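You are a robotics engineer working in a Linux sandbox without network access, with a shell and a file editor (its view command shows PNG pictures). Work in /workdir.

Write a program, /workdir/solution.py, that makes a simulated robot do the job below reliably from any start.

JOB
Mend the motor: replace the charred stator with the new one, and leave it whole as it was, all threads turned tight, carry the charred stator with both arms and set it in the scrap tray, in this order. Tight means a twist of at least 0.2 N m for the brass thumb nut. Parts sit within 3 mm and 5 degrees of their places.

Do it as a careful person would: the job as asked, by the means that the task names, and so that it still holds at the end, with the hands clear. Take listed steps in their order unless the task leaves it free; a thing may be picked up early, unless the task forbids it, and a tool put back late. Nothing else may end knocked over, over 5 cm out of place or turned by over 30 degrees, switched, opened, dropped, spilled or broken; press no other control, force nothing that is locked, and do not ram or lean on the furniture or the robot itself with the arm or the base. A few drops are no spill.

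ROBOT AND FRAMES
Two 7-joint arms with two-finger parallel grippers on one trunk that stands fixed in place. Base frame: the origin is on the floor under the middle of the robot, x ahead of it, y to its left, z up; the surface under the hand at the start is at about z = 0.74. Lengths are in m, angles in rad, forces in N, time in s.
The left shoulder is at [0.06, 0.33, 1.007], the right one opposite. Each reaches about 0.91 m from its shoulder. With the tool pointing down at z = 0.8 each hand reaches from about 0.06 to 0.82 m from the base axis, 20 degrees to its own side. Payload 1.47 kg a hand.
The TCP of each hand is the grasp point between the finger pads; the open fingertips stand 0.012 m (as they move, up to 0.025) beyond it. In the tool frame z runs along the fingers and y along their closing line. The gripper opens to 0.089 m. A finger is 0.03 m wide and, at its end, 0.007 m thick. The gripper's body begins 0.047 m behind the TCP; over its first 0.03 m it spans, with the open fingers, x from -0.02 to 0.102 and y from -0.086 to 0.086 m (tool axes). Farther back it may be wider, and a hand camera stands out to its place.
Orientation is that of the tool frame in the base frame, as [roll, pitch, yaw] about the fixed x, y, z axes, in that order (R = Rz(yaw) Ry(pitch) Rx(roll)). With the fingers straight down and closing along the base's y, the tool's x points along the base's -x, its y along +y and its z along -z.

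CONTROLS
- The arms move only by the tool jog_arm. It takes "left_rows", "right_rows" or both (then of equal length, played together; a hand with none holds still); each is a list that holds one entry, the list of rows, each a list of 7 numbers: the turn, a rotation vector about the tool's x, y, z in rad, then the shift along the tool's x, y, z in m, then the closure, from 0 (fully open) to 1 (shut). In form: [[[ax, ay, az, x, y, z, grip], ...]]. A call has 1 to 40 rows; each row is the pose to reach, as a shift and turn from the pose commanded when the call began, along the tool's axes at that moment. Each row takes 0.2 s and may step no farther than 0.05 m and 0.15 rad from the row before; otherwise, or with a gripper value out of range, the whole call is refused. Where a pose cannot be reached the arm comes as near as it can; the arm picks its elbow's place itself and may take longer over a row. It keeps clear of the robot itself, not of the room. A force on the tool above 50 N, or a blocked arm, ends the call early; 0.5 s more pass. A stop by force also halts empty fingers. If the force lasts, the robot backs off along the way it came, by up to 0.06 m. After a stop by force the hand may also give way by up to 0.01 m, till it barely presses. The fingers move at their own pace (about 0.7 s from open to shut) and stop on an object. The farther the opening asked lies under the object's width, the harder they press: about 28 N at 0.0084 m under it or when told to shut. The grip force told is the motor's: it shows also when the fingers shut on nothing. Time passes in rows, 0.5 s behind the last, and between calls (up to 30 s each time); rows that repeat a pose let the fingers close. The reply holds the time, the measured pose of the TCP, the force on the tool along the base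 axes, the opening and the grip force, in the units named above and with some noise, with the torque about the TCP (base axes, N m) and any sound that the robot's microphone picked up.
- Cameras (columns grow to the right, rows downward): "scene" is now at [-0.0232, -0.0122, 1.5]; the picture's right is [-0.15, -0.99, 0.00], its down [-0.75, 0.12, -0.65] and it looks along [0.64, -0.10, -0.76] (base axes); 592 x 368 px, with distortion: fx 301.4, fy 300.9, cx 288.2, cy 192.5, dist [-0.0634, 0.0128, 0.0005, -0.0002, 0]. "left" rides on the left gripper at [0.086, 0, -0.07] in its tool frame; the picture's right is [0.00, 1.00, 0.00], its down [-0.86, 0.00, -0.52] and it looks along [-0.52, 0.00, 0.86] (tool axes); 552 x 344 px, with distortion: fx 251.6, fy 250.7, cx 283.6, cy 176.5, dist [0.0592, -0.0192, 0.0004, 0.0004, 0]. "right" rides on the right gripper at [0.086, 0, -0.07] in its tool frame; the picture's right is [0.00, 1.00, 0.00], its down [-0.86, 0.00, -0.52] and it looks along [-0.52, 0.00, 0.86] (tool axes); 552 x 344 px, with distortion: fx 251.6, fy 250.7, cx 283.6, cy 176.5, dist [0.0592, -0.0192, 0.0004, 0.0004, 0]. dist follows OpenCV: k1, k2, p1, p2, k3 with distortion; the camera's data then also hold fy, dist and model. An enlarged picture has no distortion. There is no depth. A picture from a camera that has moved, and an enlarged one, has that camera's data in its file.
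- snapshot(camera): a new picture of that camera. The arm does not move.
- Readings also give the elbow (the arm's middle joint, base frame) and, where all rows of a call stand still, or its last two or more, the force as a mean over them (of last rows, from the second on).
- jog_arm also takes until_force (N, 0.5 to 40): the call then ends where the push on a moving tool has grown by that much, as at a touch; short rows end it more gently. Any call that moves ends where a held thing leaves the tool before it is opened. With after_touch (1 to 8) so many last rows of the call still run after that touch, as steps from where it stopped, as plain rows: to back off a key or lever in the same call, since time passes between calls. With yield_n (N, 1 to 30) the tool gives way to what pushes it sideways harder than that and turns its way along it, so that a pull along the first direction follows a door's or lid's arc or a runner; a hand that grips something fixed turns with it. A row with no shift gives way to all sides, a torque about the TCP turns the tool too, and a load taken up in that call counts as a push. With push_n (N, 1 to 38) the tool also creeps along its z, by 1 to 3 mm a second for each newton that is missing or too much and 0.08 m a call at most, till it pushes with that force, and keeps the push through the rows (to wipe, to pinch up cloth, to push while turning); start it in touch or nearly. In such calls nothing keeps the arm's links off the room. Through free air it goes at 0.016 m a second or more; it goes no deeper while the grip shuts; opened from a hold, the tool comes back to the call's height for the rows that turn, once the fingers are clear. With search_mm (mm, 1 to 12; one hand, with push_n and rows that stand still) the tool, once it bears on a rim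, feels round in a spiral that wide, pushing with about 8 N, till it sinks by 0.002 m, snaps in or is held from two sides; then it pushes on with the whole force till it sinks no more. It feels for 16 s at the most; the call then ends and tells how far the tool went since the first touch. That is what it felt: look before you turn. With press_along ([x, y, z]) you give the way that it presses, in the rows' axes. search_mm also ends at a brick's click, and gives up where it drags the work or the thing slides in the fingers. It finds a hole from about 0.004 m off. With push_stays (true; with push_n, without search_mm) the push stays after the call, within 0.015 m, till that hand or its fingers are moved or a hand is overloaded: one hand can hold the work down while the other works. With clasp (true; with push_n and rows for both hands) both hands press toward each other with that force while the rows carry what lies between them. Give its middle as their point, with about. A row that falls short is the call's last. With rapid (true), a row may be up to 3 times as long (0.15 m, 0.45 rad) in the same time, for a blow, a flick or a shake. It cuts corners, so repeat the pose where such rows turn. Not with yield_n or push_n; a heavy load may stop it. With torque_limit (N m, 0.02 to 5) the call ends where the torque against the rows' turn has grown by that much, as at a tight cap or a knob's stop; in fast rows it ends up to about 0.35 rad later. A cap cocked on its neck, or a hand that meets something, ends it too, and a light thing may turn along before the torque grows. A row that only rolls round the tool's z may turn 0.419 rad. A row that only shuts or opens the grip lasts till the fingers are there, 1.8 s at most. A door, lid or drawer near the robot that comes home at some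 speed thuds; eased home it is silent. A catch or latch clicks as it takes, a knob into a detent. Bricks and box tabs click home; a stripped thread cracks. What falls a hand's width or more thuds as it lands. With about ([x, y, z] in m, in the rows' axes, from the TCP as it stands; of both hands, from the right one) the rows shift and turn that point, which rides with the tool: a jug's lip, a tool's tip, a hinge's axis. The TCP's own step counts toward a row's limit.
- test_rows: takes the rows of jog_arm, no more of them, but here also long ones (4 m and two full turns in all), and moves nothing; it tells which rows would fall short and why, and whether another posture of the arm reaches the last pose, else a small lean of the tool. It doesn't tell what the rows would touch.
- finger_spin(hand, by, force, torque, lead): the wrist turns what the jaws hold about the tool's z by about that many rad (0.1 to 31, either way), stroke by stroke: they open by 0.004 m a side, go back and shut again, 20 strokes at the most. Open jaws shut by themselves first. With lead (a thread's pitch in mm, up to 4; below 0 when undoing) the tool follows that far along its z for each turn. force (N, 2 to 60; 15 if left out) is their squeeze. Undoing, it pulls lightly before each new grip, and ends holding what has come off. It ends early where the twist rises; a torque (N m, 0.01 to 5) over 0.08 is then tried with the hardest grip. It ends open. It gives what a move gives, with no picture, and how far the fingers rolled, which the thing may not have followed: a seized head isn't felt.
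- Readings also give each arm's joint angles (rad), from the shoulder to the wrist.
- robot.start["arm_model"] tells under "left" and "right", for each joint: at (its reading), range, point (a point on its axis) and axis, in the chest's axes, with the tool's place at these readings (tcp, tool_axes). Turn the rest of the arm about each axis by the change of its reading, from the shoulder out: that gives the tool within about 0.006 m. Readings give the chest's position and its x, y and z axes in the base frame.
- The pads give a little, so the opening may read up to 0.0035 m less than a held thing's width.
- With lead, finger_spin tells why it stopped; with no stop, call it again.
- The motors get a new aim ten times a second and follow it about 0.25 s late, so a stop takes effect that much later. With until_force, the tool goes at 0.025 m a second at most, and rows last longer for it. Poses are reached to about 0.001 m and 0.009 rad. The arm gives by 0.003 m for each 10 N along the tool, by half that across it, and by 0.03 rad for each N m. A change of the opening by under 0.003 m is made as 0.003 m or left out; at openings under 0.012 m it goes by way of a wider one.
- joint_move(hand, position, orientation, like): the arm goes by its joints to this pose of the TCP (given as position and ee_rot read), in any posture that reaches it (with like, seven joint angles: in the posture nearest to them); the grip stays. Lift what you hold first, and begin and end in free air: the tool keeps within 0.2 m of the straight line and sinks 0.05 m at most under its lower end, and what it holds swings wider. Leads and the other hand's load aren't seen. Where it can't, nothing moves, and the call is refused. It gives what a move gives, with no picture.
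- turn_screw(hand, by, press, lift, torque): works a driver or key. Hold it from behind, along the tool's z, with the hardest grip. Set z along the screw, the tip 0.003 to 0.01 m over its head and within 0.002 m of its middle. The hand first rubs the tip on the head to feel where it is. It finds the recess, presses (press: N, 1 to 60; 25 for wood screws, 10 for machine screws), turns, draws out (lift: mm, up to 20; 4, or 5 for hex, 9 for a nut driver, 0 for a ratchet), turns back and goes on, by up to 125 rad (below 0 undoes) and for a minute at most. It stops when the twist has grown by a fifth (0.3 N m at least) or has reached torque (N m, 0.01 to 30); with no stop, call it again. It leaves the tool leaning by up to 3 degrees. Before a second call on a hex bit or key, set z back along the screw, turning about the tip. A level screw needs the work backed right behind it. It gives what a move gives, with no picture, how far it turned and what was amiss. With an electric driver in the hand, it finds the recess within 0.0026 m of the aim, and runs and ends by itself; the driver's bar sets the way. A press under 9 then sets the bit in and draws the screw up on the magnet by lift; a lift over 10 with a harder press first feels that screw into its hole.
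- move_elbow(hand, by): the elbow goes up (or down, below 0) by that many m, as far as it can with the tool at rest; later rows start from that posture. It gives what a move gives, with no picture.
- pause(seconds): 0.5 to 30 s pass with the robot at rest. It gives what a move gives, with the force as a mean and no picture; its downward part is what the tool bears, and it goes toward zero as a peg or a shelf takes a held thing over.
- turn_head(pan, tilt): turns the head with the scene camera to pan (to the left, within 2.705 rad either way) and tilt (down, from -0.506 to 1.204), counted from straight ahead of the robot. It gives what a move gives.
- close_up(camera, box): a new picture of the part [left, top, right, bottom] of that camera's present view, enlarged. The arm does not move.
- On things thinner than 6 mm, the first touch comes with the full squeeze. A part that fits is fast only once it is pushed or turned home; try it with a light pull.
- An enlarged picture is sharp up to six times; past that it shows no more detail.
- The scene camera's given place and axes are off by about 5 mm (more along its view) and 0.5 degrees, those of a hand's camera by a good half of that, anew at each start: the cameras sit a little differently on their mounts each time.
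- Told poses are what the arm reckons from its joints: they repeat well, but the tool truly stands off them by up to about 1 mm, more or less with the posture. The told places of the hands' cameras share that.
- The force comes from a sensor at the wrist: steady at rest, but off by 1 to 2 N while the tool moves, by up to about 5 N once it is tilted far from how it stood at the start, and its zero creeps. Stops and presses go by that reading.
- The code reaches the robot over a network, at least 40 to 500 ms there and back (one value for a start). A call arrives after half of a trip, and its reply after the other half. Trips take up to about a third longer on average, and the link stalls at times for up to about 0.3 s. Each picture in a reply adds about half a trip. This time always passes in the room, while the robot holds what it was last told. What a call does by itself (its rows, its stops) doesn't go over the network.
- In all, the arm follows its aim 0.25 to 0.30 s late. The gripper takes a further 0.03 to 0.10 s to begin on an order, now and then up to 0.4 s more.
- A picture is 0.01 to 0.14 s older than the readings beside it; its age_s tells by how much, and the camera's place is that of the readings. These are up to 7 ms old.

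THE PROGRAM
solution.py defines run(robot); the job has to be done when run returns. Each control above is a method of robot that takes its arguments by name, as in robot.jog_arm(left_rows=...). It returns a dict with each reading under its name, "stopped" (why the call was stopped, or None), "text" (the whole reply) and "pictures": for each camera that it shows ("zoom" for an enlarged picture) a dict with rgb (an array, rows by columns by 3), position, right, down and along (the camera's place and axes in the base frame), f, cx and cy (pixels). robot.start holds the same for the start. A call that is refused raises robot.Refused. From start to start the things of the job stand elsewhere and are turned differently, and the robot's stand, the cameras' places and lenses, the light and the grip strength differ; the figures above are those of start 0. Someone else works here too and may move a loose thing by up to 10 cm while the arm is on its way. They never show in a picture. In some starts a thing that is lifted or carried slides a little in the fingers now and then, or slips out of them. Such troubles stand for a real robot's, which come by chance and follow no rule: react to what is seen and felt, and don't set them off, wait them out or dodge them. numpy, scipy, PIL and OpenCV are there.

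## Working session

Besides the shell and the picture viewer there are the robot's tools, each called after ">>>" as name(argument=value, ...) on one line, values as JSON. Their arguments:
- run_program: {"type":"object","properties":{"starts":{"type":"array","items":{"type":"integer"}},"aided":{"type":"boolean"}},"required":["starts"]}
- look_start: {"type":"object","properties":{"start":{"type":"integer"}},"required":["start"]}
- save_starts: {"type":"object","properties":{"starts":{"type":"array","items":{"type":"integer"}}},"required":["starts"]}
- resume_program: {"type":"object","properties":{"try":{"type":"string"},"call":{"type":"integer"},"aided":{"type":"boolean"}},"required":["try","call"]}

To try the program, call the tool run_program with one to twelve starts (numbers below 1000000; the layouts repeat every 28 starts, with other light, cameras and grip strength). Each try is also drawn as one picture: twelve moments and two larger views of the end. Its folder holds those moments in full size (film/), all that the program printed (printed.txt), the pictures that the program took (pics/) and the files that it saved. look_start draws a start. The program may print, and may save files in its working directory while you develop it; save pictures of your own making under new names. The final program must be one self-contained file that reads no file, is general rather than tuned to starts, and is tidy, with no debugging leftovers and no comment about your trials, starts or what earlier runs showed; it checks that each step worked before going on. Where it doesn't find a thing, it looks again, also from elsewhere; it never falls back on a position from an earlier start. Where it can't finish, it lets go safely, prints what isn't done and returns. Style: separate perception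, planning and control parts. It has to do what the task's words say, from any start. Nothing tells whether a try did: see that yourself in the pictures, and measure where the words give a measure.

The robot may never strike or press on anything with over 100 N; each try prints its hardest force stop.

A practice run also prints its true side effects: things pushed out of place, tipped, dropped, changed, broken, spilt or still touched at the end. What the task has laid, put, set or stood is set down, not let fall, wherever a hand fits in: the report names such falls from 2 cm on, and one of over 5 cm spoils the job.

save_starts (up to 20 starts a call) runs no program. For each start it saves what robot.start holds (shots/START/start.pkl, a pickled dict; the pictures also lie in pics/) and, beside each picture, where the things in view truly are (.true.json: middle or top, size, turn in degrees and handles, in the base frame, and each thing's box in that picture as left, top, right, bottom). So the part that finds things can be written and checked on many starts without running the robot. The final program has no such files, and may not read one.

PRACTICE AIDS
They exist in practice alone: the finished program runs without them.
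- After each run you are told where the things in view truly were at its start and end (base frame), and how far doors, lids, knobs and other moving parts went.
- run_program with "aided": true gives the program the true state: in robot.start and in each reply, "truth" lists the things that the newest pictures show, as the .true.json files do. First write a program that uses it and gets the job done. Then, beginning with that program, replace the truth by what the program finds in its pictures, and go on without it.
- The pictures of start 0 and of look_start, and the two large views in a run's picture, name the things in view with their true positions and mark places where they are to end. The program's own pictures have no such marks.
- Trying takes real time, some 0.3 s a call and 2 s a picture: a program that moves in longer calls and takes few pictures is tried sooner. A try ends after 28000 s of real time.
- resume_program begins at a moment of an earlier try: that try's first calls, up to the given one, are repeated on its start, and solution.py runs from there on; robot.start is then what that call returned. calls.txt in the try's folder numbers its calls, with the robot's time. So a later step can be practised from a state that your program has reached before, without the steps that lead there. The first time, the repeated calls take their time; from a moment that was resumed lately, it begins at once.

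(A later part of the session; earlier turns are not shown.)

```bash
cd /workdir && cat src/20_plan.py
```

```text
# ------------------------------------------------------------------------------------------------
# Planning
# ------------------------------------------------------------------------------------------------

SIDE = {"left": 1, "right": -1}
OPEN = 0.089
REACH = 0.628  # from shoulder to wrist, a little short of a straight arm
WRIST_TURN = 2.85  # of the heading, either way from the arm's bearing
TRAVEL_Z = 0.935  # a hand at this height clears all that stands on the table
CAMERA, CAMERA_LEAN = np.array([0.086, 0.0, -0.07]), 0.54  # at this lean it looks straight down
SEARCH = 0.14  # how far from its last place a thing is sought
FREE_SHIFT = 0.03  # what was moved no farther than this needs no putting back

# The gripper's knuckles, body, wrist and camera as balls in the tool frame: x, y, z and a radius
# that takes in the room they should have. LOAD does the same for a small part in the fingers.
GRIPPER = np.array([[0, 0.04, -0.06, 0.037], [0, -0.04, -0.06, 0.037], [0, 0, -0.10, 0.055],
                    [0, 0, -0.16, 0.06], [0, 0, -0.22, 0.06],
                    [0.05, 0, -0.072, 0.04], [0.085, 0, -0.072, 0.04], [0.085, 0, -0.10, 0.04]])
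LOAD = np.array([[0, 0, 0.03, 0.025]])


class Pose:
    """A pose of the tool. The camera stands out toward the heading, the fingers lean that way by
    lean, and roll turns the tool about the fingers' axis. The position may be many points."""

    def __init__(self, position, heading, lean=0.0, roll=0.0):
        self.position, self.angles = np.array(position, float), np.array([heading, lean, roll], float)
        self.axes = Rotation.from_euler("ZYZ", [heading, np.pi - lean, np.pi + roll]).as_matrix()

    def shifted(self, shift):
        return Pose(self.position + shift, *self.angles)

    def backed(self, distance):
        return self.shifted(-distance * self.axes[:, 2])

    def blend(self, other, share):
        return Pose(self.position + share * (other.position - self.position),
                    *(self.angles + share * (other.angles - self.angles)))


def shoulder(hand):
    return np.array([0.06, 0.33 * SIDE[hand], 1.007])


def bearing(hand, points):
    return direction(shoulder(hand), points)


def stretch(hand, pose):
    """How far the wrist is from the shoulder at this pose; infinite where it cannot turn so far."""
    axis = pose.axes[:, 2]
    way = pose.position - 0.2468 * axis - shoulder(hand)
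    length = np.hypot(way @ axis, np.linalg.norm(np.cross(way, axis), axis=-1) - 0.076)
    return np.where(np.abs(pose.angles[0] - bearing(hand, pose.position)) < WRIST_TURN, length, np.inf)


def within_reach(hand, pose, limit=REACH + 0.012):
    """The pose, drawn toward the shoulder if it lies too far out."""
    while limit < stretch(hand, pose) < np.inf:
        pose = pose.shifted(-0.002 * unit(bearing(hand, pose.position)))
    return pose


def clearances(pose, balls, posts):
    """How far each ball's middle is beside and above each post. A post is a row that holds the
    middle of its top and its radius."""
    middles = (pose.position + balls[:, :3] @ pose.axes.T)[:, None]
    return apart(middles, posts[:, :3]) - posts[:, 3], middles[..., 2] - posts[:, 2]


def crowding(pose, opening, posts):
    """How much room the gripper and its open fingers lack among the posts; a likely touch counts more."""
    fingers = [[x, side * (opening / 2 + out), z, 0.005] for x in (-0.015, 0, 0.015) for side in (-1, 1)
               for out, z in ((-0.005, 0.022), (0.007, 0.022), (0.01, 0.0), (0.014, -0.025))]
    balls = np.vstack([GRIPPER, fingers])
    beside, above = clearances(pose, balls, posts)
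    gaps = np.hypot(np.maximum(beside, 0), np.maximum(above, 0)) + np.minimum(np.maximum(beside, above), 0)
    lack = balls[:, 3:] - gaps
    touch = lack - np.minimum(0.8 * balls[:, 3:], 0.012)
    return (np.maximum(lack, 0) + 3 * np.maximum(touch, 0)).max(0).sum()


def low_way(start, goal, posts):
    """Poses from over the start to over the goal that carry a small part as low as the posts allow,
    so that it would not fall far."""
    length, balls = apart(start.position, goal.position), np.vstack([GRIPPER, LOAD])
    shares = np.linspace(0, 1, 2 + int(max(length / 0.018, np.abs(goal.angles - start.angles).sum() / 0.125)))
    poses, heights = [start.blend(goal, share) for share in shares], []
    posts = np.vstack([posts, [*at_height(start.position, TABLE_Z + 0.012), 1.0]])
    for pose in poses:
        beside, above = clearances(pose, balls, posts)
        heights.append(pose.position[2] + np.max((balls[:, 3:] - above) * (beside < balls[:, 3:]), initial=0))
    heights = np.max(heights - 1.2 * length * np.abs(shares[:, None] - shares), 1)
    return [Pose(at_height(pose.position, z), *pose.angles) for pose, z in zip(poses, heights)]


def look_pose(hand, target, rise=0.0, aside=0.0):
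    """The pose at which the hand's camera looks straight down on the target, or beside it."""
    heading = bearing(hand, target)
    camera = at_height(target, max(target[2] + 0.165, 1.005) + rise) + aside * unit(heading + np.pi / 2)
    pose = Pose(camera, heading, CAMERA_LEAN)
    return within_reach(hand, pose.shifted(-pose.axes @ CAMERA), REACH)


def rest_pose(hand, heading):
    """A pose beside the trunk, where the hand is out of the way and out of sight."""
    return Pose([0.27, 0.39 * SIDE[hand], 1.02], np.clip(heading, -2.0, 2.0))


def search_places(guess, motor):
    """Points of the table to look down on for a lost part: where it was, then all round there."""
    middle = at_height(guess, TABLE_Z)
    around = [middle + distance * unit(angle) for distance in (0.1, 0.2) for angle in np.arange(6) * np.pi / 3]
    return [middle] + [place for place in around if -0.22 < place[0] - motor[0] < 0.08]


def calibration_pose(hand, shaft, roll):
    """A pose that points the fingers at the motor, so that it stays in view at any roll."""
    poses = [Pose(at_height(shaft, HUB_Z), bearing(hand, shaft), lean, roll).backed(0.14)
             for lean in np.arange(0.2, 0.75, 0.05)]
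    return next((pose for pose in poses if stretch(hand, pose) < REACH), poses[-1])


@dataclass(frozen=True)
class Pinch:
    """How one hand holds a thing of this width, with the fingers down to this depth under its top."""

    hand: str
    width: float
    depth: float
    lean: float = 0.0
    ahead: float = 0.0  # from the thing's middle to that of the fingertips, along the hand's heading
    turn: float = 0.0  # of the hand's heading from the thing's
    gap: float = 0.006  # between each open finger and the thing

    @property
    def opening(self):
        return self.width + 2 * self.gap

    @property
    def beyond(self):
        """How far the tips of the shut fingers stand beyond the TCP."""
        return np.interp(self.width, [0.025, 0.045, 0.06, OPEN], [0.025, 0.0235, 0.021, 0.0123])

    @property
    def tips(self):
        """The middle of the fingertips from the top: ahead, and up as the imaginary part."""
        return complex(self.ahead, 0.015 * abs(np.sin(self.lean)) - self.depth)

    def pose(self, top, heading):
        heading = heading + self.turn
        tips = top + self.tips.real * unit(heading) + self.tips.imag * UP
        return Pose(tips, heading, self.lean).backed(self.beyond)

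    def low_over(self, ground):
        """The top that brings the fingertips just over this point."""
        return ground + (self.depth + 0.005) * UP

    def leaned(self, lean, shift=0.0):
        """With this lean, and with the fingertips' lower corners brought toward the thing's middle."""
        return replace(self, lean=lean, ahead=shift + 0.015 * np.cos(lean) * np.clip(1.3 * lean, 0, 0.65))

    def pitched(self, by, before, after):
        """Once the hand has pitched the thing by this angle, about a point that lies at before and
        then at after, as the tips are counted."""
        tips, lean = (self.tips - before) * np.exp(1j * by) + after, self.lean + by
        return replace(self, lean=lean, ahead=tips.real, depth=0.015 * abs(np.sin(lean)) - tips.imag)


NUT_PINCH = Pinch("right", 0.0245, 0.0155, gap=0.005)
CARRY_DEPTH = 0.0195  # a nut that is nearly off its thread leaves room for a deeper grip
BEARING_PINCH = Pinch("right", 0.035, 0.009)
COVER_PINCH = Pinch("left", 0.045, 0.018, gap=0.008)
SHAFT_PINCH = Pinch("right", 0.015, 0.04, gap=0.012)
BLOCK_PINCH = Pinch("right", 0.045, 0.0, gap=0.0)
WALL_PINCH = Pinch("left", TRAY_WALL, 0.014, gap=0.0065)


def both_hands(upper):
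    """The grip in which both hands hold a stator's shaft from opposite sides, one over the other."""
    return tuple(replace(SHAFT_PINCH, hand=hand, turn=0.0 if hand == "left" else -np.pi,
                         depth=0.0306 if hand == upper else 0.0645,
                         lean=-np.pi / 4 if hand == upper else -np.pi / 6) for hand in SIDE)


BOTH_HEADINGS = np.radians(np.arange(45, 136, 5))


def effort(grip, places, heading):
    """The greatest stretch of an arm that holds a thing at each of these places in turn."""
    return np.max([stretch(pinch.hand, pinch.pose(top, heading)) for pinch in grip for top in places], 0)


def merit(grip, places, heading, posts):
    """Not below zero if the arms reach all the places and the grippers have room at the first."""
    spare = REACH - effort(grip, places, heading)
    lack = max(crowding(pinch.pose(places[0], heading).backed(back), pinch.opening, posts)
               for pinch in grip for back in (0.0, 0.03, 0.06))
    return 3 * min(spare, 0) + 0.02 * min(spare, 0.04) - lack


def best_heading(grip, places, headings, posts):
    """The best of these headings, and its merit."""
    middle = np.mean(headings)
    heading = max(headings, key=lambda h: merit(grip, places, h, posts) - 1e-5 * abs(h - middle))
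    return heading, merit(grip, places, heading, posts)


def all_headings(hand, point):
    return bearing(hand, point) + np.linspace(-2.4, 2.4, 33)


def free_heading(pinch, places, posts):
    """The best heading for one hand on a round thing, and its merit."""
    return best_heading((pinch,), places, all_headings(pinch.hand, places[0]), posts)


def leaning(pinch, places, headings=None):
    """The pinch with the least lean that reaches all the places, at all the headings if given."""
    for lean in np.arange(0.0, 0.71, 0.05):
        if all(effort((pinch.leaned(lean),), [top], heading) < REACH for top in places
               for heading in headings or [bearing(pinch.hand, top)]):
            break
    return pinch.leaned(lean)


def nearer_hand(point):
    return min(SIDE, key=lambda hand: apart(shoulder(hand), point))


def other_hand(hand):
    return next(other for other in SIDE if other != hand)


def plan_strokes(nut, least=0.85):
    """The pinch that turns this nut, and the least and greatest heading of its strokes."""
    hand = nearer_hand(nut)
    ahead, places = bearing(hand, nut), [at_height(nut, NUT_Z + 0.02)]
    pinch = leaning(replace(NUT_PINCH, hand=hand), places, [ahead - least, ahead + least])
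    for half in np.arange(2.4, 0.3, -0.05):
        if max(effort((pinch,), places, ahead + side * half) for side in (-1, 1)) < REACH:
            break
    half = min(half, 1.0) if pinch.lean else half
    return pinch, ahead - half, ahead + half


@dataclass(frozen=True)
class Pick:
    """A way to move a loose part, counted from its foot: the pinch that takes it and its heading,
    the pinch that sets it down, and the part's axis then, for a hand that heads straight ahead."""

    pinch: Pinch
    heading: float
    after: Pinch
    axis: np.ndarray
    liking: float = 0.0


def righting_picks(nut):
    """Picks that pitch a nut by its head: from its side onto its stem, or from its head onto its side."""
    lying, standing = complex(-HEAD_OFFSET, HEAD_RADIUS), complex(0, NUT_HEIGHT - HEAD_HEIGHT / 2)
    for hand in SIDE:
        pinch, ahead = replace(NUT_PINCH, hand=hand, depth=-0.0025, gap=0.007), bearing(hand, nut.foot)
        if nut.lying:
            stem = direction(nut.axis, 0.0)
            for heading, head, lean, shift, by in ((stem, lying, 0.95, 0.004, -1.4),
                                                   (stem + np.pi, -lying.conjugate(), -0.45, -0.004, 1.4)):
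                grip = pinch.leaned(lean, head.real + shift)
                yield Pick(grip, ahead + wrap(heading - ahead), grip.pitched(by, head, standing), UP, 0.004)
        elif not nut.upright:
            grip = pinch.leaned(0.95, 0.004)
            after = grip.pitched(-1.4, complex(0, HEAD_HEIGHT / 2), lying)
            yield from (Pick(grip, heading, after, -unit(0.0), 0.004) for heading in all_headings(hand, nut.foot))


def shifting_picks(part, pinch):
    """Picks that move a part as it lies; a nut on its side is best taken across its head or along."""
    stances = (0.0, 0.0), (0.0, -0.007), (0.0, 0.007), (0.35, 0.0), (0.35, 0.007), (0.7, 0.0), (0.7, 0.007)
    for hand, (lean, shift) in product(SIDE, stances):
        ahead, liking = bearing(hand, part.foot), -0.001 * lean - 0.1 * abs(shift)
        if part.lying:
            for turn, skew in product(np.arange(4) * np.pi / 2, (0.0, -0.3, 0.3, -0.6, 0.6)):
                grip = replace(pinch, hand=hand, width=pinch.width + 0.005 * abs(skew))
                grip = grip.leaned(lean, shift + HEAD_OFFSET * np.cos(turn) * np.cos(skew))
                heading = ahead + wrap(direction(0.0, part.axis) + turn + skew - ahead)
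                yield Pick(grip, heading, grip, unit(-turn), liking - 0.012 * skew ** 2 - 0.001 * abs(np.sin(turn)))
        else:
            grip = replace(pinch, hand=hand).leaned(lean, shift)
            yield from (Pick(grip, heading, grip, part.axis, liking) for heading in all_headings(hand, part.foot))


def plan_pick(name, part, posts, failed=()):
    """The best way to right a loose part, or else to move it, but none like those that failed; and
    its merit."""
    def worth(pick):
        again = sum(pick.pinch.lean == other.pinch.lean and abs(wrap(pick.heading - other.heading)) < 0.25
                    for other in failed)
        return merit((pick.pinch,), [part.foot], pick.heading, posts) + pick.liking - 0.005 * again

    if name == "bearing":
        pinch = replace(BEARING_PINCH, depth=-0.002)
    elif part.upright:
        pinch = replace(NUT_PINCH, depth=CARRY_DEPTH - NUT_HEIGHT)
    else:
        pinch = replace(NUT_PINCH, width=0.026, depth=-0.0025, gap=0.008)
    pick = max([*righting_picks(part), *shifting_picks(part, pinch)], key=worth)
    return pick, worth(pick)


def plan_put(pinch, axis, present, foot, posts):
    """The heading at which to set a part down, near the present one, and its merit. A nut that is
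    not left upright should be easy to right."""
    def worth(heading):
        now = merit((pinch,), [pinch.low_over(foot)], heading, posts) - 2e-4 * abs(heading - present)
        part = Part(foot, Rotation.from_rotvec(heading * UP).apply(axis))
        if part.upright:
            return now
        return now + max(merit((pick.pinch,), [foot], pick.heading, posts) for pick in righting_picks(part))

    heading = max(all_headings(pinch.hand, foot)[::2], key=worth)
    return heading, worth(heading)


def plan_carry(start, goal, height, posts):
    """The two-hand grip for a stator's way from start to goal, and its heading at both ends."""
    plans = []
    for upper in SIDE:
        grip = both_hands(upper)
        (first, here), (last, there) = [best_heading(grip, [top, at_height(top, height)], BOTH_HEADINGS, posts)
                                        for top in (start, goal)]
        plans.append((here + there, grip, first, last))
    worth, *plan = max(plans, key=lambda p: p[0])
    if worth < -0.05:
        raise Trouble("the hands cannot both reach the stator's shaft")
    return plan


def plan_standing(hand, top, lean, posts):
    """The pinch and heading that let a leaning shaft swing between the pads, and where its top goes."""
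    goal = top + 0.0015 * UP - 0.105 * np.sin(STATOR_LEAN) * unit(lean)
    ahead = bearing(hand, top)
    headings = [ahead + wrap(lean + half - ahead) for half in (0.0, np.pi)]
    pinch = leaning(replace(SHAFT_PINCH, hand=hand, depth=0.028), [top, goal])
    return pinch, best_heading((pinch,), [top, goal], headings, posts)[0], goal


def plan_turning(top, turn):
    """The pinch that turns a stator in the motor, and the headings at which its stroke begins and ends."""
    hand, half = nearer_hand(top), np.clip(turn, -1.4, 1.4) / 2
    first, last = bearing(hand, top) - half, bearing(hand, top) + half
    return leaning(replace(SHAFT_PINCH, hand=hand, depth=0.028), [top], [first, last]), first, last


def plan_drawing(top, goal):
    """The pinch and heading that draw a stator to the goal, with a pad behind its shaft."""
    ahead = bearing(SHAFT_PINCH.hand, top)
    heading = ahead + wrap(direction(top, goal) + np.pi / 2 - ahead, np.pi)
    return leaning(SHAFT_PINCH, [top, goal], [heading]), heading


def spiral(step, turns):
    """Level shifts to feel for a hole with, nearest first."""
    return [np.zeros(3)] + [ring * step * unit(2 * np.pi * k / (6 * ring))
                            for ring in range(1, turns + 1) for k in range(6 * ring)]


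STAND_Z = TABLE_Z + STATOR_HEIGHT  # of a stator that stands on the table
SCRAP_Z, COVER_REST_Z = TRAY_FLOOR_Z + STATOR_HEIGHT, TRAY_FLOOR_Z + COVER_HEIGHT
COVER_OFF_Z, BEARING_OFF_Z = SHAFT_Z + 0.016 + COVER_HEIGHT, SHAFT_Z + 0.012 + BEARING_HEIGHT
NUT_LOOSE_Z, NUT_OFF_Z = NUT_Z + LEAD * THREAD_TURN, STUD_Z + 0.018 + NUT_HEIGHT
OVER_MOTOR_Z, OVER_TRAY_Z = STUD_Z + 0.008 + STATOR_HEIGHT, TRAY_RIM_Z + 0.018 + STATOR_HEIGHT


def two_hands_reach(points, low, high, moved=True):
    """Whether both hands reach a stator's shaft at these points, with more to spare if it has yet
    to be moved there."""
    places = [at_height(points, low), at_height(points, high)]
    efforts = [effort(both_hands(upper), places, heading) for upper in SIDE for heading in BOTH_HEADINGS]
    return np.min(efforts, 0) < np.where(moved, REACH - 0.003, REACH + 0.006)


def scrap_place(tray):
    """Where in the tray the stator goes: toward the right arm, which has the longer way."""
    return at_height(tray.middle - 0.02 * tray.axes[1], SCRAP_Z)


class Bench:
    """What is known of the table: the things on it and the spots kept free for later steps."""

    def __init__(self, motor, stator, tray, depth):
        self.motor, self.yaw, self.tray, self.cover = motor, 0.0, tray, None
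        self.depth, self.front = depth, motor[0] - depth  # of the table before the motor; its edge
        self.stators = {"new": stator}  # where the stators are while they are out of the motor
        self.off = {"new"}  # the parts that are off the motor
        self.parked = {}  # where the nuts and the bearing are while they are off and in no hand
        self.kept = {}  # the spots kept free for the two stators
        self.face = None  # of the charred stator as it stood in the motor

    def studs(self):
        """The tops of the studs, or of the nuts that are on them."""
        return [at_height(stud, STUD_Z if index in self.off else NUT_Z)
                for index, stud in enumerate(triad(self.motor, self.yaw, 0.0))]

    def posts(self, *without):
        """What a gripper could meet above the table, but for the things at the given places."""
        if "cover" in self.off:
            motor = [(BEARING_Z if "bearing" not in self.off else FLANGE_Z, 0.018), (RIM_Z, MOTOR_RADIUS)]
        else:
            motor = [(HUB_Z, 0.023), (DOME_Z, DOME_RADIUS), (FLANGE_Z, MOTOR_RADIUS)]
        posts = [(at_height(self.motor, z), radius) for z, radius in motor + [(SHAFT_Z, 0.008)]]
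        posts += [(top, HEAD_RADIUS if top[2] > STUD_Z else 0.004) for top in self.studs()]
        for top in self.stators.values():
            posts += [(top, 0.008), (top - 0.07 * UP, STATOR_RADIUS)]
        posts += [(top, 0.018 if name == "bearing" else 0.015) for name, top in self.parked.items()]
        if "new" not in self.stators:
            posts += [(at_height(self.kept["new"], BLOCK_Z), BLOCK_RADIUS)]
        if self.cover is not None:
            posts += [(self.cover, 0.023), (self.cover + (DOME_Z - HUB_Z) * UP, MOTOR_RADIUS)]
        rim = at_height(self.tray.middle, TRAY_RIM_Z)
        posts += [(rim + (TRAY_HALF - 0.01) * side + along * np.cross(UP, side), 0.011)
                  for side in (*self.tray.axes, *-self.tray.axes) for along in np.linspace(-0.1, 0.1, 15)]
        return np.array([[*top, radius] for top, radius in posts
                         if all(apart(top, place) > 0.01 for place in without)])

    def ground(self, point):
        """The height of what a small part at this point rests on."""
        distance = apart(point, self.motor)
        if distance < MOTOR_RADIUS and "cover" in self.off:
            return CORE_Z if distance < STATOR_RADIUS else RIM_Z
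        if distance < MOTOR_RADIUS:
            return DOME_Z if distance < DOME_RADIUS else FLANGE_Z
        return TABLE_Z if self.tray.distance(point) > 0 else TRAY_FLOOR_Z

    def note_loose(self, name, point):
        """A part was let go, or fell, over this point."""
        top = at_height(point, TABLE_Z + height_of(name))
        if name == "cover":
            self.cover = top
        else:
            (self.parked if name in SMALL_PARTS else self.stators)[name] = top

    def stator_z(self, seen):
        """The true height of a stator's top that was seen there."""
        if apart(seen, self.motor) < 0.02:
            return SHAFT_Z
        if self.tray.distance(seen) == 0:
            return SCRAP_Z
        return STAND_Z + BLOCK_LIFT * (seen[2] > STAND_Z + BLOCK_LIFT / 2)

    def is_handy(self, top, pinch):
        """Whether an upright part there is out of the way on the table, and this pinch can take it."""
        clear = all(apart(top, spot) > STATOR_RADIUS + 0.019 for spot in self.kept.values())
        return clear and self.ground(top) == TABLE_Z and free_heading(pinch, [top], self.posts(top))[1] > -0.003

    def in_the_way(self, name, part):
        """The loose parts that keep the fingers from this one."""
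        top = self.parked[name]
        _, worth = plan_pick(name, part, self.posts(top))
        return [other for other, place in self.parked.items() if other != name and worth < -0.009
                and apart(place, top) < 0.08 and plan_pick(name, part, self.posts(top, place))[1] > worth + 0.004]

    def note_stud(self, place):
        """The motor stands loose, and work on a nut may turn it a little."""
        self.yaw += wrap(direction(self.motor, place) - self.yaw, THIRD)

    def on_table(self, points):
        """How far the points lie behind the table's front edge."""
        return points[..., 0] - self.front

    def tray_moves(self, discs):
        """All slides of the tray, along its two axes in turn, that bring it in reach of both hands."""
        ticks = [0.01 * k for k in range(-18, 11) if abs(k) != 1]
        moves = np.array([[a, b] for a in ticks for b in ticks])
        places = np.array([scrap_place(self.tray.slid(legs)) for legs in moves])
        for legs, reached in zip(moves, two_hands_reach(places, SCRAP_Z, OVER_TRAY_Z, moves.any(1))):
            way = [self.tray.slid(legs * share) for share in ((0.5, 0), (1, 0), (1, 0.5), (1, 1))]
            corner = TRAY_HALF * np.abs(self.tray.axes[:, 0]).sum()
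            gap = min([min(tray.distance(top) - radius for top, radius in discs) for tray in way]
                      + [self.on_table(tray.middle) - corner + 0.04 for tray in way])
            if reached:
                yield legs, gap

    def plan_tray(self):
        """The slide of the tray, and with it a spot where the charred stator can wait."""
        if "charred" in self.stators:
            spots = self.stators["charred"][None]
            discs, free = [(self.motor, MOTOR_RADIUS), (spots[0], STATOR_RADIUS)], np.ones(1)
        else:
            spots = level_grid(at_height(self.motor, STAND_Z) + [-0.13, 0.1, 0], 0.15, 0.005).reshape(-1, 3)
            spots = spots[(spots[:, 0] < self.motor[0] - 0.03) & two_hands_reach(spots, STAND_Z, OVER_MOTOR_Z)]
            free = np.minimum(apart(spots, self.motor) - MOTOR_RADIUS - STATOR_RADIUS, self.on_table(spots) - 0.01)
            free = np.minimum(free, apart(spots, self.stators["new"]) - 2 * STATOR_RADIUS - 0.1)
            discs = [(self.motor, MOTOR_RADIUS)]
        plans = []
        for legs, gap in self.tray_moves(discs):
            gaps = np.minimum(free, self.tray.slid(legs).distance(spots) - STATOR_RADIUS)
            best = np.argmax(np.minimum(gaps, 0.025) + 0.002 * spots[:, 1])
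            cost = 0.04 * np.linalg.norm(legs) + 0.002 * np.count_nonzero(legs)
            plans.append((min(gap, gaps[best], 0.02) - cost, legs, spots[best]))
        if not plans:
            raise Trouble("the tray cannot be brought in reach of both hands")
        return max(plans, key=lambda plan: plan[0])[1:]

    def plan_stage(self):
        """The nearest spot at which both hands reach the new stator; its own if they do there."""
        start = self.stators["new"]
        if two_hands_reach(start, start[2], OVER_MOTOR_Z, moved=False):
            return start
        spots = level_grid(start, 0.3, 0.005).reshape(-1, 3)
        reached = two_hands_reach(spots, start[2], OVER_MOTOR_Z)
        discs = [(self.motor, MOTOR_RADIUS + 0.005)] + [(top, 0.018) for top in self.parked.values()]
        discs += [(top, STATOR_RADIUS) for name, top in self.stators.items() if name != "new"]
        gap = self.on_table(spots) - BLOCK_RADIUS
        for share in (0.4, 0.7, 1.0):
            for top, radius in discs:
                gap = np.minimum(gap, apart(start + share * (spots - start), top) - radius - STATOR_RADIUS)
        return spots[np.argmax(np.minimum(gap, 0.015) - 0.1 * apart(spots, start) + reached)]

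    def plan_park(self, pinch, axis, present, later):
        """A free spot on the table before the motor, well off its edge, and the heading at which
        this pinch sets a part down there. The later pinch has to be able to take it again."""
        spots = level_grid(at_height(self.motor, TABLE_Z), 0.34, 0.005).reshape(-1, 3)
        spots = spots[(spots[:, 0] < self.motor[0] - 0.07) & (self.on_table(spots) > 0.028)]
        discs = [(self.motor, MOTOR_RADIUS)] + [(top, 0.018) for top in self.parked.values()]
        discs += [(top, STATOR_RADIUS) for top in (*self.stators.values(), *self.kept.values())]
        gap = np.min([apart(spots, top) - radius for top, radius in discs] + [self.tray.distance(spots)], 0)
        worth = np.minimum(gap, 0.038) + 0.2 * np.minimum(self.on_table(spots), 0.08)
        worth -= 0.03 * apart(spots, self.motor)
        for hand in {pinch.hand, later.hand}:
            cramped = np.maximum(0.47 - apart(spots, shoulder(hand)), 0)
            worth -= 0.1 * (cramped + np.maximum(-SIDE[hand] * spots[:, 1] - 0.13, 0))
        worth -= gap < 0.025
        posts, plans = self.posts(), []
        while worth.max() > -0.5 or not plans:
            spot = spots[np.argmax(worth)]
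            heading, put = plan_put(pinch, axis, present, spot, posts)
            take = free_heading(later, [later.low_over(spot)], posts)[1] if axis[2] > 0.5 else 0.0
            plans.append((min(put, take), spot, heading))
            if min(put, take) > -0.0015:
                break
            worth -= apart(spots, spot) < 0.016
        return max(plans, key=lambda plan: plan[0])[1:]
```

```bash
cd /workdir && head -c 29000 src/40_job.py
```

```text
# ------------------------------------------------------------------------------------------------
# The job
# ------------------------------------------------------------------------------------------------

TRIES = 8


class Job:
    """The steps of the job. Each looks for its things anew, does its work and checks the outcome."""

    def __init__(self, robot):
        self.rig, self.bench, self.hold, self.held = Rig(robot), None, None, None
        self.tray_shift, self.block, self.failed_picks, self.doubts = np.zeros(3), None, [], []

    def steps(self):
        return ([("find the things", self.survey), ("make room", self.make_room)]
                + [(f"take off nut {k + 1}", lambda k=k: self.take_off_nut(k)) for k in range(3)]
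                + [("take off the cover", self.take_off_cover), ("take off the bearing", self.take_off_bearing),
                   ("take out the charred stator", self.take_out_stator), ("fit the new stator", self.fit_stator),
                   ("turn it as the old one stood", self.turn_stator),
                   ("fit the bearing", self.fit_bearing), ("fit the cover", self.fit_cover)]
                + [(f"fit and tighten nut {k + 1}", lambda k=k: self.fit_nut(k)) for k in range(3)]
                + [("set the charred stator in the tray", self.scrap), ("put things back", self.put_back)])

    def attempt(self, step):
        """Run a step. After a mishap, clear the hands, see what has moved and begin again."""
        for count in range(TRIES):
            try:
                self.look_round(thoroughly=count > 0)
                return step()
            except (Mishap, self.rig.robot.Refused) as mishap:
                if count == TRIES - 1:
                    raise
                print(f"Trying again, as {mishap}.")
                self.give_back()

    def look_round(self, thoroughly):
        """See to it that the waiting stator is on its spot, and find the loose parts anew."""
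        bench = self.bench
        if bench is None:
            return
        if "charred" in bench.stators and bench.tray.distance(bench.stators["charred"]) > 0:
            self.take_out_stator()
        for name in list(bench.parked) * thoroughly:
            self.find_part(self.rig.handiest(bench.parked[name]), name)

    # Looking

    def stereo(self, arm, rings, guess, span, rival=None):
        """The thing's place from two enlarged views from above, or None."""
        rays, target = [], guess
        for aside in (-0.04, 0.04):
            arm.travel(look_pose(arm.hand, target, aside=aside), OPEN)
            view = arm.view(guess, span + max(ring[0] for ring in rings) + 0.003)
            guess = find_rings(view, rings, guess, span, rival=rival)
            if guess is None:
                return None
            rays.append((view.position, guess))
        place = at_height(np.mean([point for _, point in rays], 0), crossing(rays)[2] - arm.height_error)
        return place if abs(place[2] - target[2]) < 0.025 else None

    def wide_views(self, arm, guess):
        """Views of all round the guess, each from another side, for as long as they are asked for."""
        for rise, aside in ((0.04, 0.0), (0.06, 0.07), (0.06, -0.07), (0.1, 0.0)):
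            arm.travel(look_pose(arm.hand, guess, rise, aside), OPEN)
            yield arm.view()

    def find(self, hand, rings, guess, rough=None, others=(), near=True):
        """The thing's place. If it is not near the guess, wider views search for its rough shape."""
        arm = self.rig.use(hand)
        place = self.stereo(arm, rings, guess, 0.014) if near else None
        if place is not None:
            return place
        for view in self.wide_views(arm, guess):
            seen = find_rings(view, rough or rings, guess, SEARCH, others)
            place = None if seen is None else self.stereo(arm, rings, seen, 0.014)
            if place is not None:
                return place
        raise Mishap("a part is nowhere to be seen")

    def find_motor(self, hand, empty=False):
        """The top of the motor's shaft, or of its rim if it is empty."""
        bench = self.bench
        rings, rough, z = (HOUSING, HOUSING, RIM_Z) if empty else (SHAFT_END, MOTOR, SHAFT_Z)
        place = self.find(hand, rings, at_height(bench.motor, z), rough)
        moved, bench.motor = apart(place, bench.motor) > 0.006, at_height(place, SHAFT_Z)
        if moved:
            self.find_yaw(hand)
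        return place

    def find_yaw(self, hand):
        """Take note of the motor's yaw, by its nuts if they are all on, else by its studs."""
        arm, bench = self.rig.use(hand), self.bench
        arm.travel(look_pose(hand, bench.motor))
        marks, z = (NUT, NUT_Z) if bench.off.isdisjoint(range(3)) else (STUD, STUD_Z)
        bench.yaw += wrap(find_triad(arm.view(), marks, at_height(bench.motor, z)) - bench.yaw, THIRD)

    def find_on_circle(self, hand, rings, index, z, slack=0.004):
        """The top of a nut or stud of the motor."""
        for _ in range(3):
            guess = triad(self.bench.motor, self.bench.yaw, z)[index]
            place = self.stereo(self.rig.use(hand), rings, guess, 0.007)
            if place is not None and -0.004 < place[2] - z < slack:
                return at_height(place, z)
            self.find_motor(hand)
        raise Trouble("a stud is not where it should be")

    def find_stator(self, name, near=True):
        bench, guess = self.bench, self.bench.stators[name]
        others = [top for other, top in bench.stators.items() if other != name] + [bench.motor]
        place = self.find(self.rig.handiest(guess), SHAFT_END, guess, STATOR, others, near)
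        bench.stators[name] = at_height(place, bench.stator_z(place))
        return bench.stators[name]

    def look_at_face(self, rise=0.0):
        """The face of the stator that is in the open motor."""
        arm = self.rig.use(nearer_hand(self.bench.motor))
        top = at_height(self.find_motor(arm.hand), SHAFT_Z)
        arm.travel(look_pose(arm.hand, top, rise), OPEN)
        return stator_face(arm.view(top - PLATE_DEPTH * UP, 0.045), top)

    def find_cover(self):
        """The cover's hub. If it fell, it may lie on the motor."""
        bench = self.bench
        try:
            bench.cover = self.find("left", COVER, bench.cover, others=[bench.motor])
        except Mishap:
            bench.cover = self.find("left", COVER, at_height(bench.motor, HUB_Z + 0.01))
        return bench.cover

    def find_part(self, hand, name):
        """A loose nut or the bearing. One that fell or was moved may lie on the motor, and a nut may
        stand on its head or lie on its side."""
        arm, bench = self.rig.use(hand), self.bench
        guess, height = bench.parked[name], height_of(name)
        kinds = [(BEARING, None, UP)] if name == "bearing" else [(NUT, UPTURNED_NUT, UP), (UPTURNED_NUT, NUT, -UP)]
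        others = [top for other, top in bench.parked.items() if other != name]
        others += [top for top in bench.studs() if top[2] > STUD_Z] + [bench.motor] * (name != "bearing")

        def standing(seen, rings, rival, axis):
            top = None if seen is None else self.stereo(arm, rings, seen, 0.014, rival)
            if top is not None and all(apart(top, other) > 0.015 for other in others):
                foot, ground = top - height * UP, bench.ground(top)
                if -0.007 < foot[2] - ground < (0.007 if ground == TABLE_Z else 0.016):
                    return Part(at_height(foot, ground) if foot[2] < ground + 0.004 else foot, axis)

        def lying(seen):
            if seen is not None and abs(bench.ground(seen.foot) - seen.foot[2]) < 0.012:
                foot = at_height(seen.foot, bench.ground(seen.foot))
                arm.travel(look_pose(hand, foot))
                return find_lying_nut(arm.view(foot + HEAD_RADIUS * UP, 0.04), foot, 0.012)

        def looks():
            yield standing(at_height(guess, bench.ground(guess) + height), *kinds[0])
            for middle in search_places(guess, bench.motor):
                arm.travel(look_pose(hand, middle, 0.04), OPEN)
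                view = arm.view()
                for z in (TABLE_Z, bench.ground(bench.motor) - 0.003):
                    for kind in kinds:
                        seen = find_rings(view, kind[0], at_height(middle, z + height), SEARCH, others)
                        yield standing(seen, *kind)
                    if name != "bearing":
                        yield lying(find_lying_nut(view, at_height(middle, z), SEARCH, others))

        part = next(filter(None, looks()), None)
        if part is None:
            raise Mishap("a loose part is nowhere to be seen")
        bench.parked[name] = part.foot + height * UP
        return part

    def find_tray(self):
        arm, guess = self.rig.use("left"), self.bench.tray
        for aside in (0.0, 0.0, 0.06, -0.06, 0.0):
            arm.travel(look_pose("left", guess.middle, 0.06, aside), OPEN)
            tray = find_tray(arm.view(), guess, 0.125, 0.5)
            if tray is not None and apart(tray.middle, guess.middle) < 0.02:
                self.bench.tray = tray
                return tray
            guess = tray or guess
        raise Trouble("the tray is nowhere to be seen")

    # Handling

    def take(self, grip, top, heading, name=None):
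        """Take hold of a thing. A part that is off the motor is named, to be sought if it falls."""
        if len(grip) == 1:
            self.rig.use(grip[0].hand)
        self.hold, self.held = Hold(self.rig, grip, top, heading), name
        self.hold.take()
        self.bench.parked.pop(name, None)
        return self.hold

    def came_off(self, name):
        self.held = name
        self.bench.off.add(name)

    def went_on(self):
        self.bench.off.remove(self.held)
        self.bench.stators.pop(self.held, None)
        self.held = None

    def carry(self, top, heading, grip=()):
        self.hold.carry(top, heading, grip, self.bench.posts() if self.held in SMALL_PARTS else None)

    def release(self):
        hold, self.hold = self.hold, None
        if hold.taken and self.held is not None:
            self.bench.note_loose(self.held, hold.top)
        hold.release()

    def let_down(self):
        """Lower what is held onto whatever lies under it, and let go."""
        for _ in range(3):
            with suppress(Slip, Short):
                if self.hold.taken and any(self.hold.grips):
                    self.hold.lower(self.hold.top[2] - 0.22, 3.0, 0.0025)
                break
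        self.release()

    def give_back(self):
        """Clear the hands: a small part goes on the table, a large one back where it came from."""
        hold = self.hold
        if hold is None:
            return
        grip, top, heading = hold.origin
        with suppress(Slip, Short):
            if hold.taken and all(hold.grips) and hold.peak_z > top[2] + 0.01:
                if self.held in SMALL_PARTS:
                    return self.park(*hold.pinches.values())
                if apart(hold.top, top) > 0.005:
                    self.carry(at_height(top, hold.peak_z), heading, grip)
        if self.hold is not None:
            self.let_down()

    def pinch_for(self, name):
        """The pinch that carries a nut or the bearing from the motor and back."""
        if name != "bearing":
            return replace(plan_strokes(self.bench.studs()[name])[0], depth=CARRY_DEPTH)
        pinch = replace(BEARING_PINCH, hand=nearer_hand(self.bench.motor))
        return leaning(pinch, [at_height(self.bench.motor, BEARING_OFF_Z)])

    def park(self, pinch, axis=UP):
        """Set the small part that is held on a free spot of the table, with the hand in this pinch."""
        spot, heading = self.bench.plan_park(pinch, axis, self.hold.heading, self.pinch_for(self.held))
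        top = pinch.low_over(spot)
        self.carry(top + 0.035 * UP, heading, (pinch,))
        self.hold.set_down(top[2], 0.04)
        self.release()

    def pick_up(self, name, pick, place):
        """Take a loose part, keeping a note of the ways that fail."""
        self.failed_picks.append(pick)
        self.take((pick.pinch,), place, pick.heading, name)
        self.failed_picks.clear()

    def ready(self, name):
        """Find a loose part, and see to it that it stands upright where its pinch can take it."""
        bench, pinch = self.bench, self.pinch_for(name)
        for count in range(7):
            part = self.find_part(pinch.hand, name)
            handy = count > 3 or bench.is_handy(bench.parked[name], pinch)
            if part.upright and handy and len(self.failed_picks) < 2:
                return
            others = bench.in_the_way(name, part)
            self.move_part({name: part, **{other: self.find_part(pinch.hand, other) for other in others}})
        raise Trouble("a loose part does not stay upright")

    def move_part(self, parts):
        """Right, or move to a free spot, whichever of these loose parts is easiest to take."""
        plans = {name: plan_pick(name, part, self.bench.posts(part.foot), self.failed_picks)
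                 for name, part in parts.items()}
        name = max(plans, key=lambda name: plans[name][1])
        pick, _ = plans[name]
        self.pick_up(name, pick, parts[name].foot)
        self.park(pick.after, pick.axis)

    def fetch(self, name):
        """Take a loose part in the pinch that fits it on the motor."""
        self.ready(name)
        pinch, top = self.pinch_for(name), self.bench.parked[name]
        self.pick_up(name, Pick(pinch, free_heading(pinch, [top], self.bench.posts(top))[0], pinch, UP), top)
        return self.hold

    def seat(self, rings, z):
        """Push the held part the last way home and let go. If it stopped short of its seat it may
        only have slid in the fingers, so then its height is looked at."""
        hold = self.hold
        with suppress(Slip):
            hold.feed(z + 0.0075, spiral(0.0008, 1), 4.0)
        home = False
        with suppress(Slip):
            home = hold.lower(z - 0.004, 4.0) and hold.top[2] < z + 0.003 and all(hold.grips)
        self.release()
        if not home and self.find(hold.hand, rings, at_height(hold.top, z))[2] > z + 0.0035:
            raise Trouble("it does not go home")

    def stand_stator(self, name):
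        """The top of a stator that is out of the motor. One that was pushed may lean on its rim, and
        is stood up by its shaft."""
        bench = self.bench
        for _ in range(4):
            before, top = bench.stators[name], self.find_stator(name)
            if apart(before, top) < 0.008 or top[2] > SCRAP_Z:
                return top
            arm = self.rig.use(nearer_hand(top))
            arm.travel(look_pose(arm.hand, top), OPEN)
            lean = find_lean(arm.view(), top)
            if lean is None:
                return top
            pinch, heading, goal = plan_standing(arm.hand, top, lean, bench.posts(top))
            self.take((pinch,), top, heading).move(goal, step=0.002)
            self.release()
            bench.stators[name] = goal
        raise Trouble("the stator does not stand upright")

    def move_stator(self, name, top, goal, height):
        """Lift a stator with both hands and bring it over the goal at this height."""
        grip, first, last = plan_carry(top, goal, height, self.bench.posts(top, goal))
        hold = self.take(grip, top, first)
        hold.lift(height, STATOR_WEIGHT)
        self.came_off(name)
        hold.carry(at_height(goal, height), last)
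        return hold

    def slide_tray(self, shift, order, slack):
        """Slide the tray by its near wall and by its left wall, each square to that wall."""
        goal = self.bench.tray.middle + shift
        for axis in 2 * order:
            tray = self.bench.tray
            way = (goal - tray.middle) @ tray.axes[axis] * tray.axes[axis]
            if np.linalg.norm(way) > slack:
                outward = tray.axes[axis] * (2 * axis - 1)
                wall = at_height(tray.middle + (TRAY_HALF - TRAY_WALL / 2) * outward, TRAY_RIM_Z)
                heading = tray.yaw + (1 - axis) * np.pi / 2
                pinch = leaning(WALL_PINCH, [wall, wall + way], [heading])
                self.take((pinch,), wall, heading).move(wall + way, step=0.004)
                self.release()
                self.tray_shift = self.tray_shift + self.find_tray().middle - tray.middle
        if apart(self.bench.tray.middle, goal) > 2 * slack:
            raise Trouble("the tray does not slide to its place")

    # The steps

    def survey(self):
        """Find the things with the head's camera, then true the hands' cameras on the motor."""
        self.rig.withdraw(*SIDE)
        for pan, tilt in ((-0.08, 0.86), (0.15, 0.8), (-0.3, 0.8), (0.0, 1.0)):
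            self.rig.reply = self.rig.robot.turn_head(pan=pan, tilt=tilt)
            survey = Survey(View(self.rig.picture("scene")))
            motor, tray = survey.motor(), survey.tray()
            stator = None if motor is None or tray is None else survey.stator([motor, tray.middle])
            if stator is not None:
                break
        else:
            raise Trouble("the motor, the new stator and the tray are not all to be seen")
        self.bench = Bench(at_height(motor, SHAFT_Z), at_height(stator, STAND_Z + BLOCK_LIFT), tray,
                           survey.front_edge(motor))
        self.true_camera("right", near=False)
        self.find_stator("new", near=False)
        self.true_camera("left")
        self.find_tray()

    def true_camera(self, hand, near=True):
        """Learn how this hand's camera sits on its mount."""
        arm, bench = self.rig.use(hand), self.bench
        for rolls in ((0.0, 1.4, 0.7, -0.7, -1.4), (0.3, 1.0, 1.7, -0.4, -1.1, -1.8)):
            shaft = self.find(hand, SHAFT_END, bench.motor, MOTOR, near=near)
            arm.travel(look_pose(hand, shaft))
            yaw = find_triad(arm.view(), NUT, at_height(shaft, NUT_Z))
            pictures = []
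            for roll in rolls:
                arm.travel(calibration_pose(hand, shaft, roll))
                pictures.append(self.rig.picture(hand))
            fit = fit_mount(pictures, at_height(shaft, SHAFT_Z), yaw)
            if fit is not None:
                arm.mount, bench.motor, bench.yaw = fit
                bench.front = bench.motor[0] - bench.depth
                arm.height_error += self.find(hand, SHAFT_END, bench.motor, MOTOR)[2] - SHAFT_Z
                return
        raise Trouble("the motor's nuts are not all to be seen")

    def make_room(self):
        """Bring the tray in reach of both hands, and keep spots free for the two stators."""
        legs, self.bench.kept["charred"] = self.bench.plan_tray()
        self.slide_tray(legs @ self.bench.tray.axes, (0, 1), 0.006)
        self.bench.kept["new"] = self.bench.plan_stage()

    def take_off_nut(self, index):
        if index not in self.bench.off:
            self.unscrew(index)
            self.park(self.pinch_for(index))
        self.ready(index)

    def unscrew(self, index):
        pinch, first, last = plan_strokes(self.bench.studs()[index])
        hold = self.take((pinch,), self.find_on_circle(pinch.hand, NUT, index, NUT_Z, 0.01), first)
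        for turned in np.arange(last - first, 2 * THREAD_TURN, last - first):
            hold.stroke(last, NUT_Z + LEAD * min(turned, THREAD_TURN))
            if turned > THREAD_TURN - 2 and hold.comes_free():
                break
            depth = CARRY_DEPTH if turned > THREAD_TURN - 7 else pinch.depth
            hold.regrip(replace(pinch, depth=depth), first, hold.top[2])
        else:
            raise Trouble("the nut does not come off")
        self.bench.note_stud(hold.top)
        self.came_off(index)
        hold.move(at_height(hold.top, STUD_Z + NUT_HEIGHT + 0.008), step=0.003)

    def cover_pinch(self):
        return leaning(COVER_PINCH, [at_height(p, COVER_OFF_Z) for p in (self.bench.motor, self.bench.tray.middle)])

    def take_off_cover(self):
        """See to it that the cover lies flat in the tray, which is empty as yet; gives its hub."""
        bench = self.bench
        for _ in range(4):
            off = "cover" in bench.off
            hub = self.find_cover() if off else None
            if off and bench.tray.distance(hub) == 0 and hub[2] < COVER_REST_Z + 0.005:
                return at_height(hub, COVER_REST_Z)
            rest = at_height(self.find_tray().middle, COVER_REST_Z)
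            hub = hub if off else at_height(self.find_motor("left"), HUB_Z)
            hold = self.take((self.cover_pinch(),), hub, bearing("left", hub))
            hold.lift(COVER_OFF_Z, 0.0 if off else COVER_WEIGHT)
            self.came_off("cover")
            self.carry(rest + 0.055 * UP, bearing("left", rest))
            hold.set_down(rest[2])
            self.release()
        raise Trouble("the cover does not lie flat")

    def take_off_bearing(self):
        pinch = self.pinch_for("bearing")
        if "bearing" not in self.bench.off:
            top = at_height(self.find_motor(pinch.hand), BEARING_Z)
            self.take((pinch,), top, bearing(pinch.hand, top)).lift(BEARING_OFF_Z)
            self.came_off("bearing")
            self.park(pinch)
        self.ready("bearing")

    def take_out_stator(self):
        bench, spot = self.bench, self.bench.kept["charred"]
        if "charred" in bench.off:
            top = self.stand_stator("charred")
        else:
            for name in list(bench.parked):
                self.ready(name)
            face, top = self.look_at_face(), bench.motor
            bench.face = face if bench.face is None else bench.face
        if apart(top, spot) > 0.012 and bench.tray.distance(top) > 0:
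            self.move_stator("charred", top, spot, OVER_MOTOR_Z).set_down(STAND_Z)
            self.release()

    def stage_stator(self):
        """The new stator's place. One hand cannot lift it, so where the left one does not reach it,
        the right one first draws it nearer, block and all."""
        for _ in range(4):
            top = self.stand_stator("new")
            spot, on_block = self.bench.plan_stage(), top[2] > STAND_Z
            if on_block:
                self.bench.kept["new"] = spot
            if spot is top:
                return top
            if not on_block:
                break
            pinch, heading = plan_drawing(top, spot)
            hold = self.take((pinch,), top, heading)
            self.block = top if self.block is None else self.block
            hold.move(hold.top + 0.005 * UP, step=0.002)
            hold.move(spot + 0.005 * UP + 0.004 * unit(direction(top, spot)), step=0.004)
            hold.move(spot, step=0.002)
            self.release()
            self.bench.stators["new"] = spot
        raise Trouble("the new stator cannot be brought in reach of both hands")

    def fit_stator(self):
        bench = self.bench
        if "new" in bench.off:
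            seat = at_height(self.find_motor("right", empty=True), SHAFT_Z)
            hold = self.move_stator("new", self.stage_stator(), seat, OVER_MOTOR_Z)
            hold.feed(SHAFT_Z + 0.026, spiral(0.002, 2), 3.0)
            hold.feed(SHAFT_Z + 0.016, spiral(0.0012, 3), 3.0)
            self.went_on()
            self.seat(SHAFT_END, SHAFT_Z)

    def turn_stator(self):
        """Turn the new stator till its leads stand as those of the charred one did. The hand takes
        part of its weight for that."""
        for count in range(7):
            turn = turn_between(self.look_at_face(0.02 * (count % 2)), self.bench.face)
            if turn is not None and abs(turn) < 0.04:
                return
            if turn is not None and count < 6:
                top = self.bench.motor
                pinch, first, last = plan_turning(top, turn)
                hold = self.take((pinch,), top, first)
                hold.move(top + 0.004 * UP, step=0.002)
                hold.move(top + 0.006 * UP, last, turn=0.06)
                self.release()
        self.doubts.append("the new stator may not be turned as the charred one was")

    def fit_bearing(self):
        if "bearing" in self.bench.off:
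            hand = self.pinch_for("bearing").hand
            shaft = self.find_motor(hand)
            hold = self.fetch("bearing")
            self.carry(at_height(shaft, BEARING_OFF_Z), bearing(hand, shaft))
            hold.feed(SHAFT_Z + BEARING_HEIGHT, spiral(0.0009, 3), 2.0)
            self.went_on()
            self.seat(BEARING, BEARING_Z)

    def turn_of_cover(self, view, hub):
        """By how much the held cover has to turn to bring its holes over the studs."""
        flange, yaw = hub + (FLANGE_Z - HUB_Z) * UP, self.bench.yaw
        yaw += wrap(find_triad(view, HOLE, flange) - yaw, THIRD)
        holes = [find_rings(view, HOLE, hole, 0.003) for hole in triad(flange, yaw, flange[2])]
        yaw = triad_yaw(flange, yaw, holes)
        if yaw is None or abs(yaw - self.bench.yaw) > 0.3:
            raise Slip("the cover's holes are not where they should be")
        return self.bench.yaw - yaw

    def fit_cover(self):
        arm, bench = self.rig.use("left"), self.bench
        if "cover" not in bench.off:
            return
        shaft = self.find_motor("left")
        arm.travel(look_pose("left", shaft))
        studs = [find_rings(arm.view(stud, 0.012), STUD, stud, 0.005) for stud in triad(shaft, bench.yaw, STUD_Z)]
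        yaw = triad_yaw(shaft, bench.yaw, studs)
        bench.yaw = bench.yaw if yaw is None else yaw

        hub = self.take_off_cover()
        turn = bench.yaw - find_triad(arm.view(), HOLE, hub + (FLANGE_Z - HUB_Z) * UP)
        ahead, there = bearing("left", shaft), bearing("left", hub)
        hold = self.take((self.cover_pinch(),), hub, there + wrap(ahead - turn - there, THIRD), "cover")
        hold.lift(TRAY_RIM_Z + COVER_HEIGHT + 0.01, COVER_WEIGHT)
        self.carry(at_height(shaft, COVER_OFF_Z), ahead)

        view = arm.view()
        hub = find_rings(view, COVER, hold.top + hold.error, 0.008)
        if hub is None:
            raise Slip("the cover does not sit in the hand as it should")
        slack = hub - hold.top - hold.error
        hold.move(at_height(shaft - slack, COVER_OFF_Z), hold.heading + self.turn_of_cover(view, hub))
        hold.feed(SHAFT_Z + HUB_Z - BEARING_Z, spiral(0.0013, 2))
        middle, gate = hold.top, HUB_Z + STUD_Z - RIM_Z
        for shift in spiral(0.0008, 1) + spiral(0.0012, 1)[1:]:
            hold.move(at_height(middle + shift, hold.top[2]))
            if not (hold.creep(gate + 0.002) or hold.lower(gate - 0.005)) or hold.top[2] < gate - 0.004:
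                break
            hold.move(at_height(hold.top, max(hold.top[2], gate) + 0.008), step=0.003)
            hold.move(heading=hold.heading + self.turn_of_cover(arm.view(), hold.top + hold.error + slack))
        else:
            raise Slip("the cover does not go over the studs")
        bench.cover = None
        self.went_on()
        self.seat(COVER, HUB_Z)

    def start_nut(self, index, heading):
        """Bring a loose nut onto its stud, down to where the thread begins."""
        stud = self.find_on_circle(self.pinch_for(index).hand, STUD, index, STUD_Z)
        hold = self.fetch(index)
        self.carry(at_height(stud, NUT_OFF_Z), heading)
        hold.gauge(STUD_Z + NUT_HEIGHT)
        hold.feed(STUD_Z + NUT_HEIGHT, spiral(0.0011, 3), 2.0)
        hold.lower(NUT_Z + 0.003)
        self.went_on()

    def fit_nut(self, index):
        pinch, last, first = plan_strokes(self.bench.studs()[index])
        middle = (first + last) / 2
        if index in self.bench.off:
            self.start_nut(index, middle)
        else:
            self.take((pinch,), self.find_on_circle(pinch.hand, NUT, index, NUT_Z, 0.01), middle)
        hold, turned, caught = self.hold, 0.0, False
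        hold.regrip(pinch, min(first, middle + 0.85), NUT_LOOSE_Z)
        hold.stroke(max(last, middle - 0.85), NUT_LOOSE_Z - 0.0015)
        for _ in range(int(2.5 * THREAD_TURN / (first - last))):
            hold.regrip(pinch, first, NUT_Z + LEAD * max(THREAD_TURN - turned, 0))
            turned += first - last
            hold.stroke(last, NUT_Z + LEAD * max(THREAD_TURN - turned, 0))
            if not caught and turned > 8:
                caught = not hold.comes_free()
                if not caught:
                    hold.lower(NUT_Z + 0.003, 4.0)
                    turned = 0.0
            if turned > THREAD_TURN + 1:
                break
        twist = 0.0
        for _ in range(6):
            for _ in range(2):
                hold.regrip(pinch, min(first, middle + 0.85), NUT_Z)
                hold.stroke(max(last, middle - 0.85), NUT_Z, rapid=True)
            hold.regrip(pinch, middle + 0.5, NUT_Z)
            twist = max(twist, hold.twist(middle - 0.5))
            if twist > 1.2 * TIGHT:
                break
        self.bench.n
```

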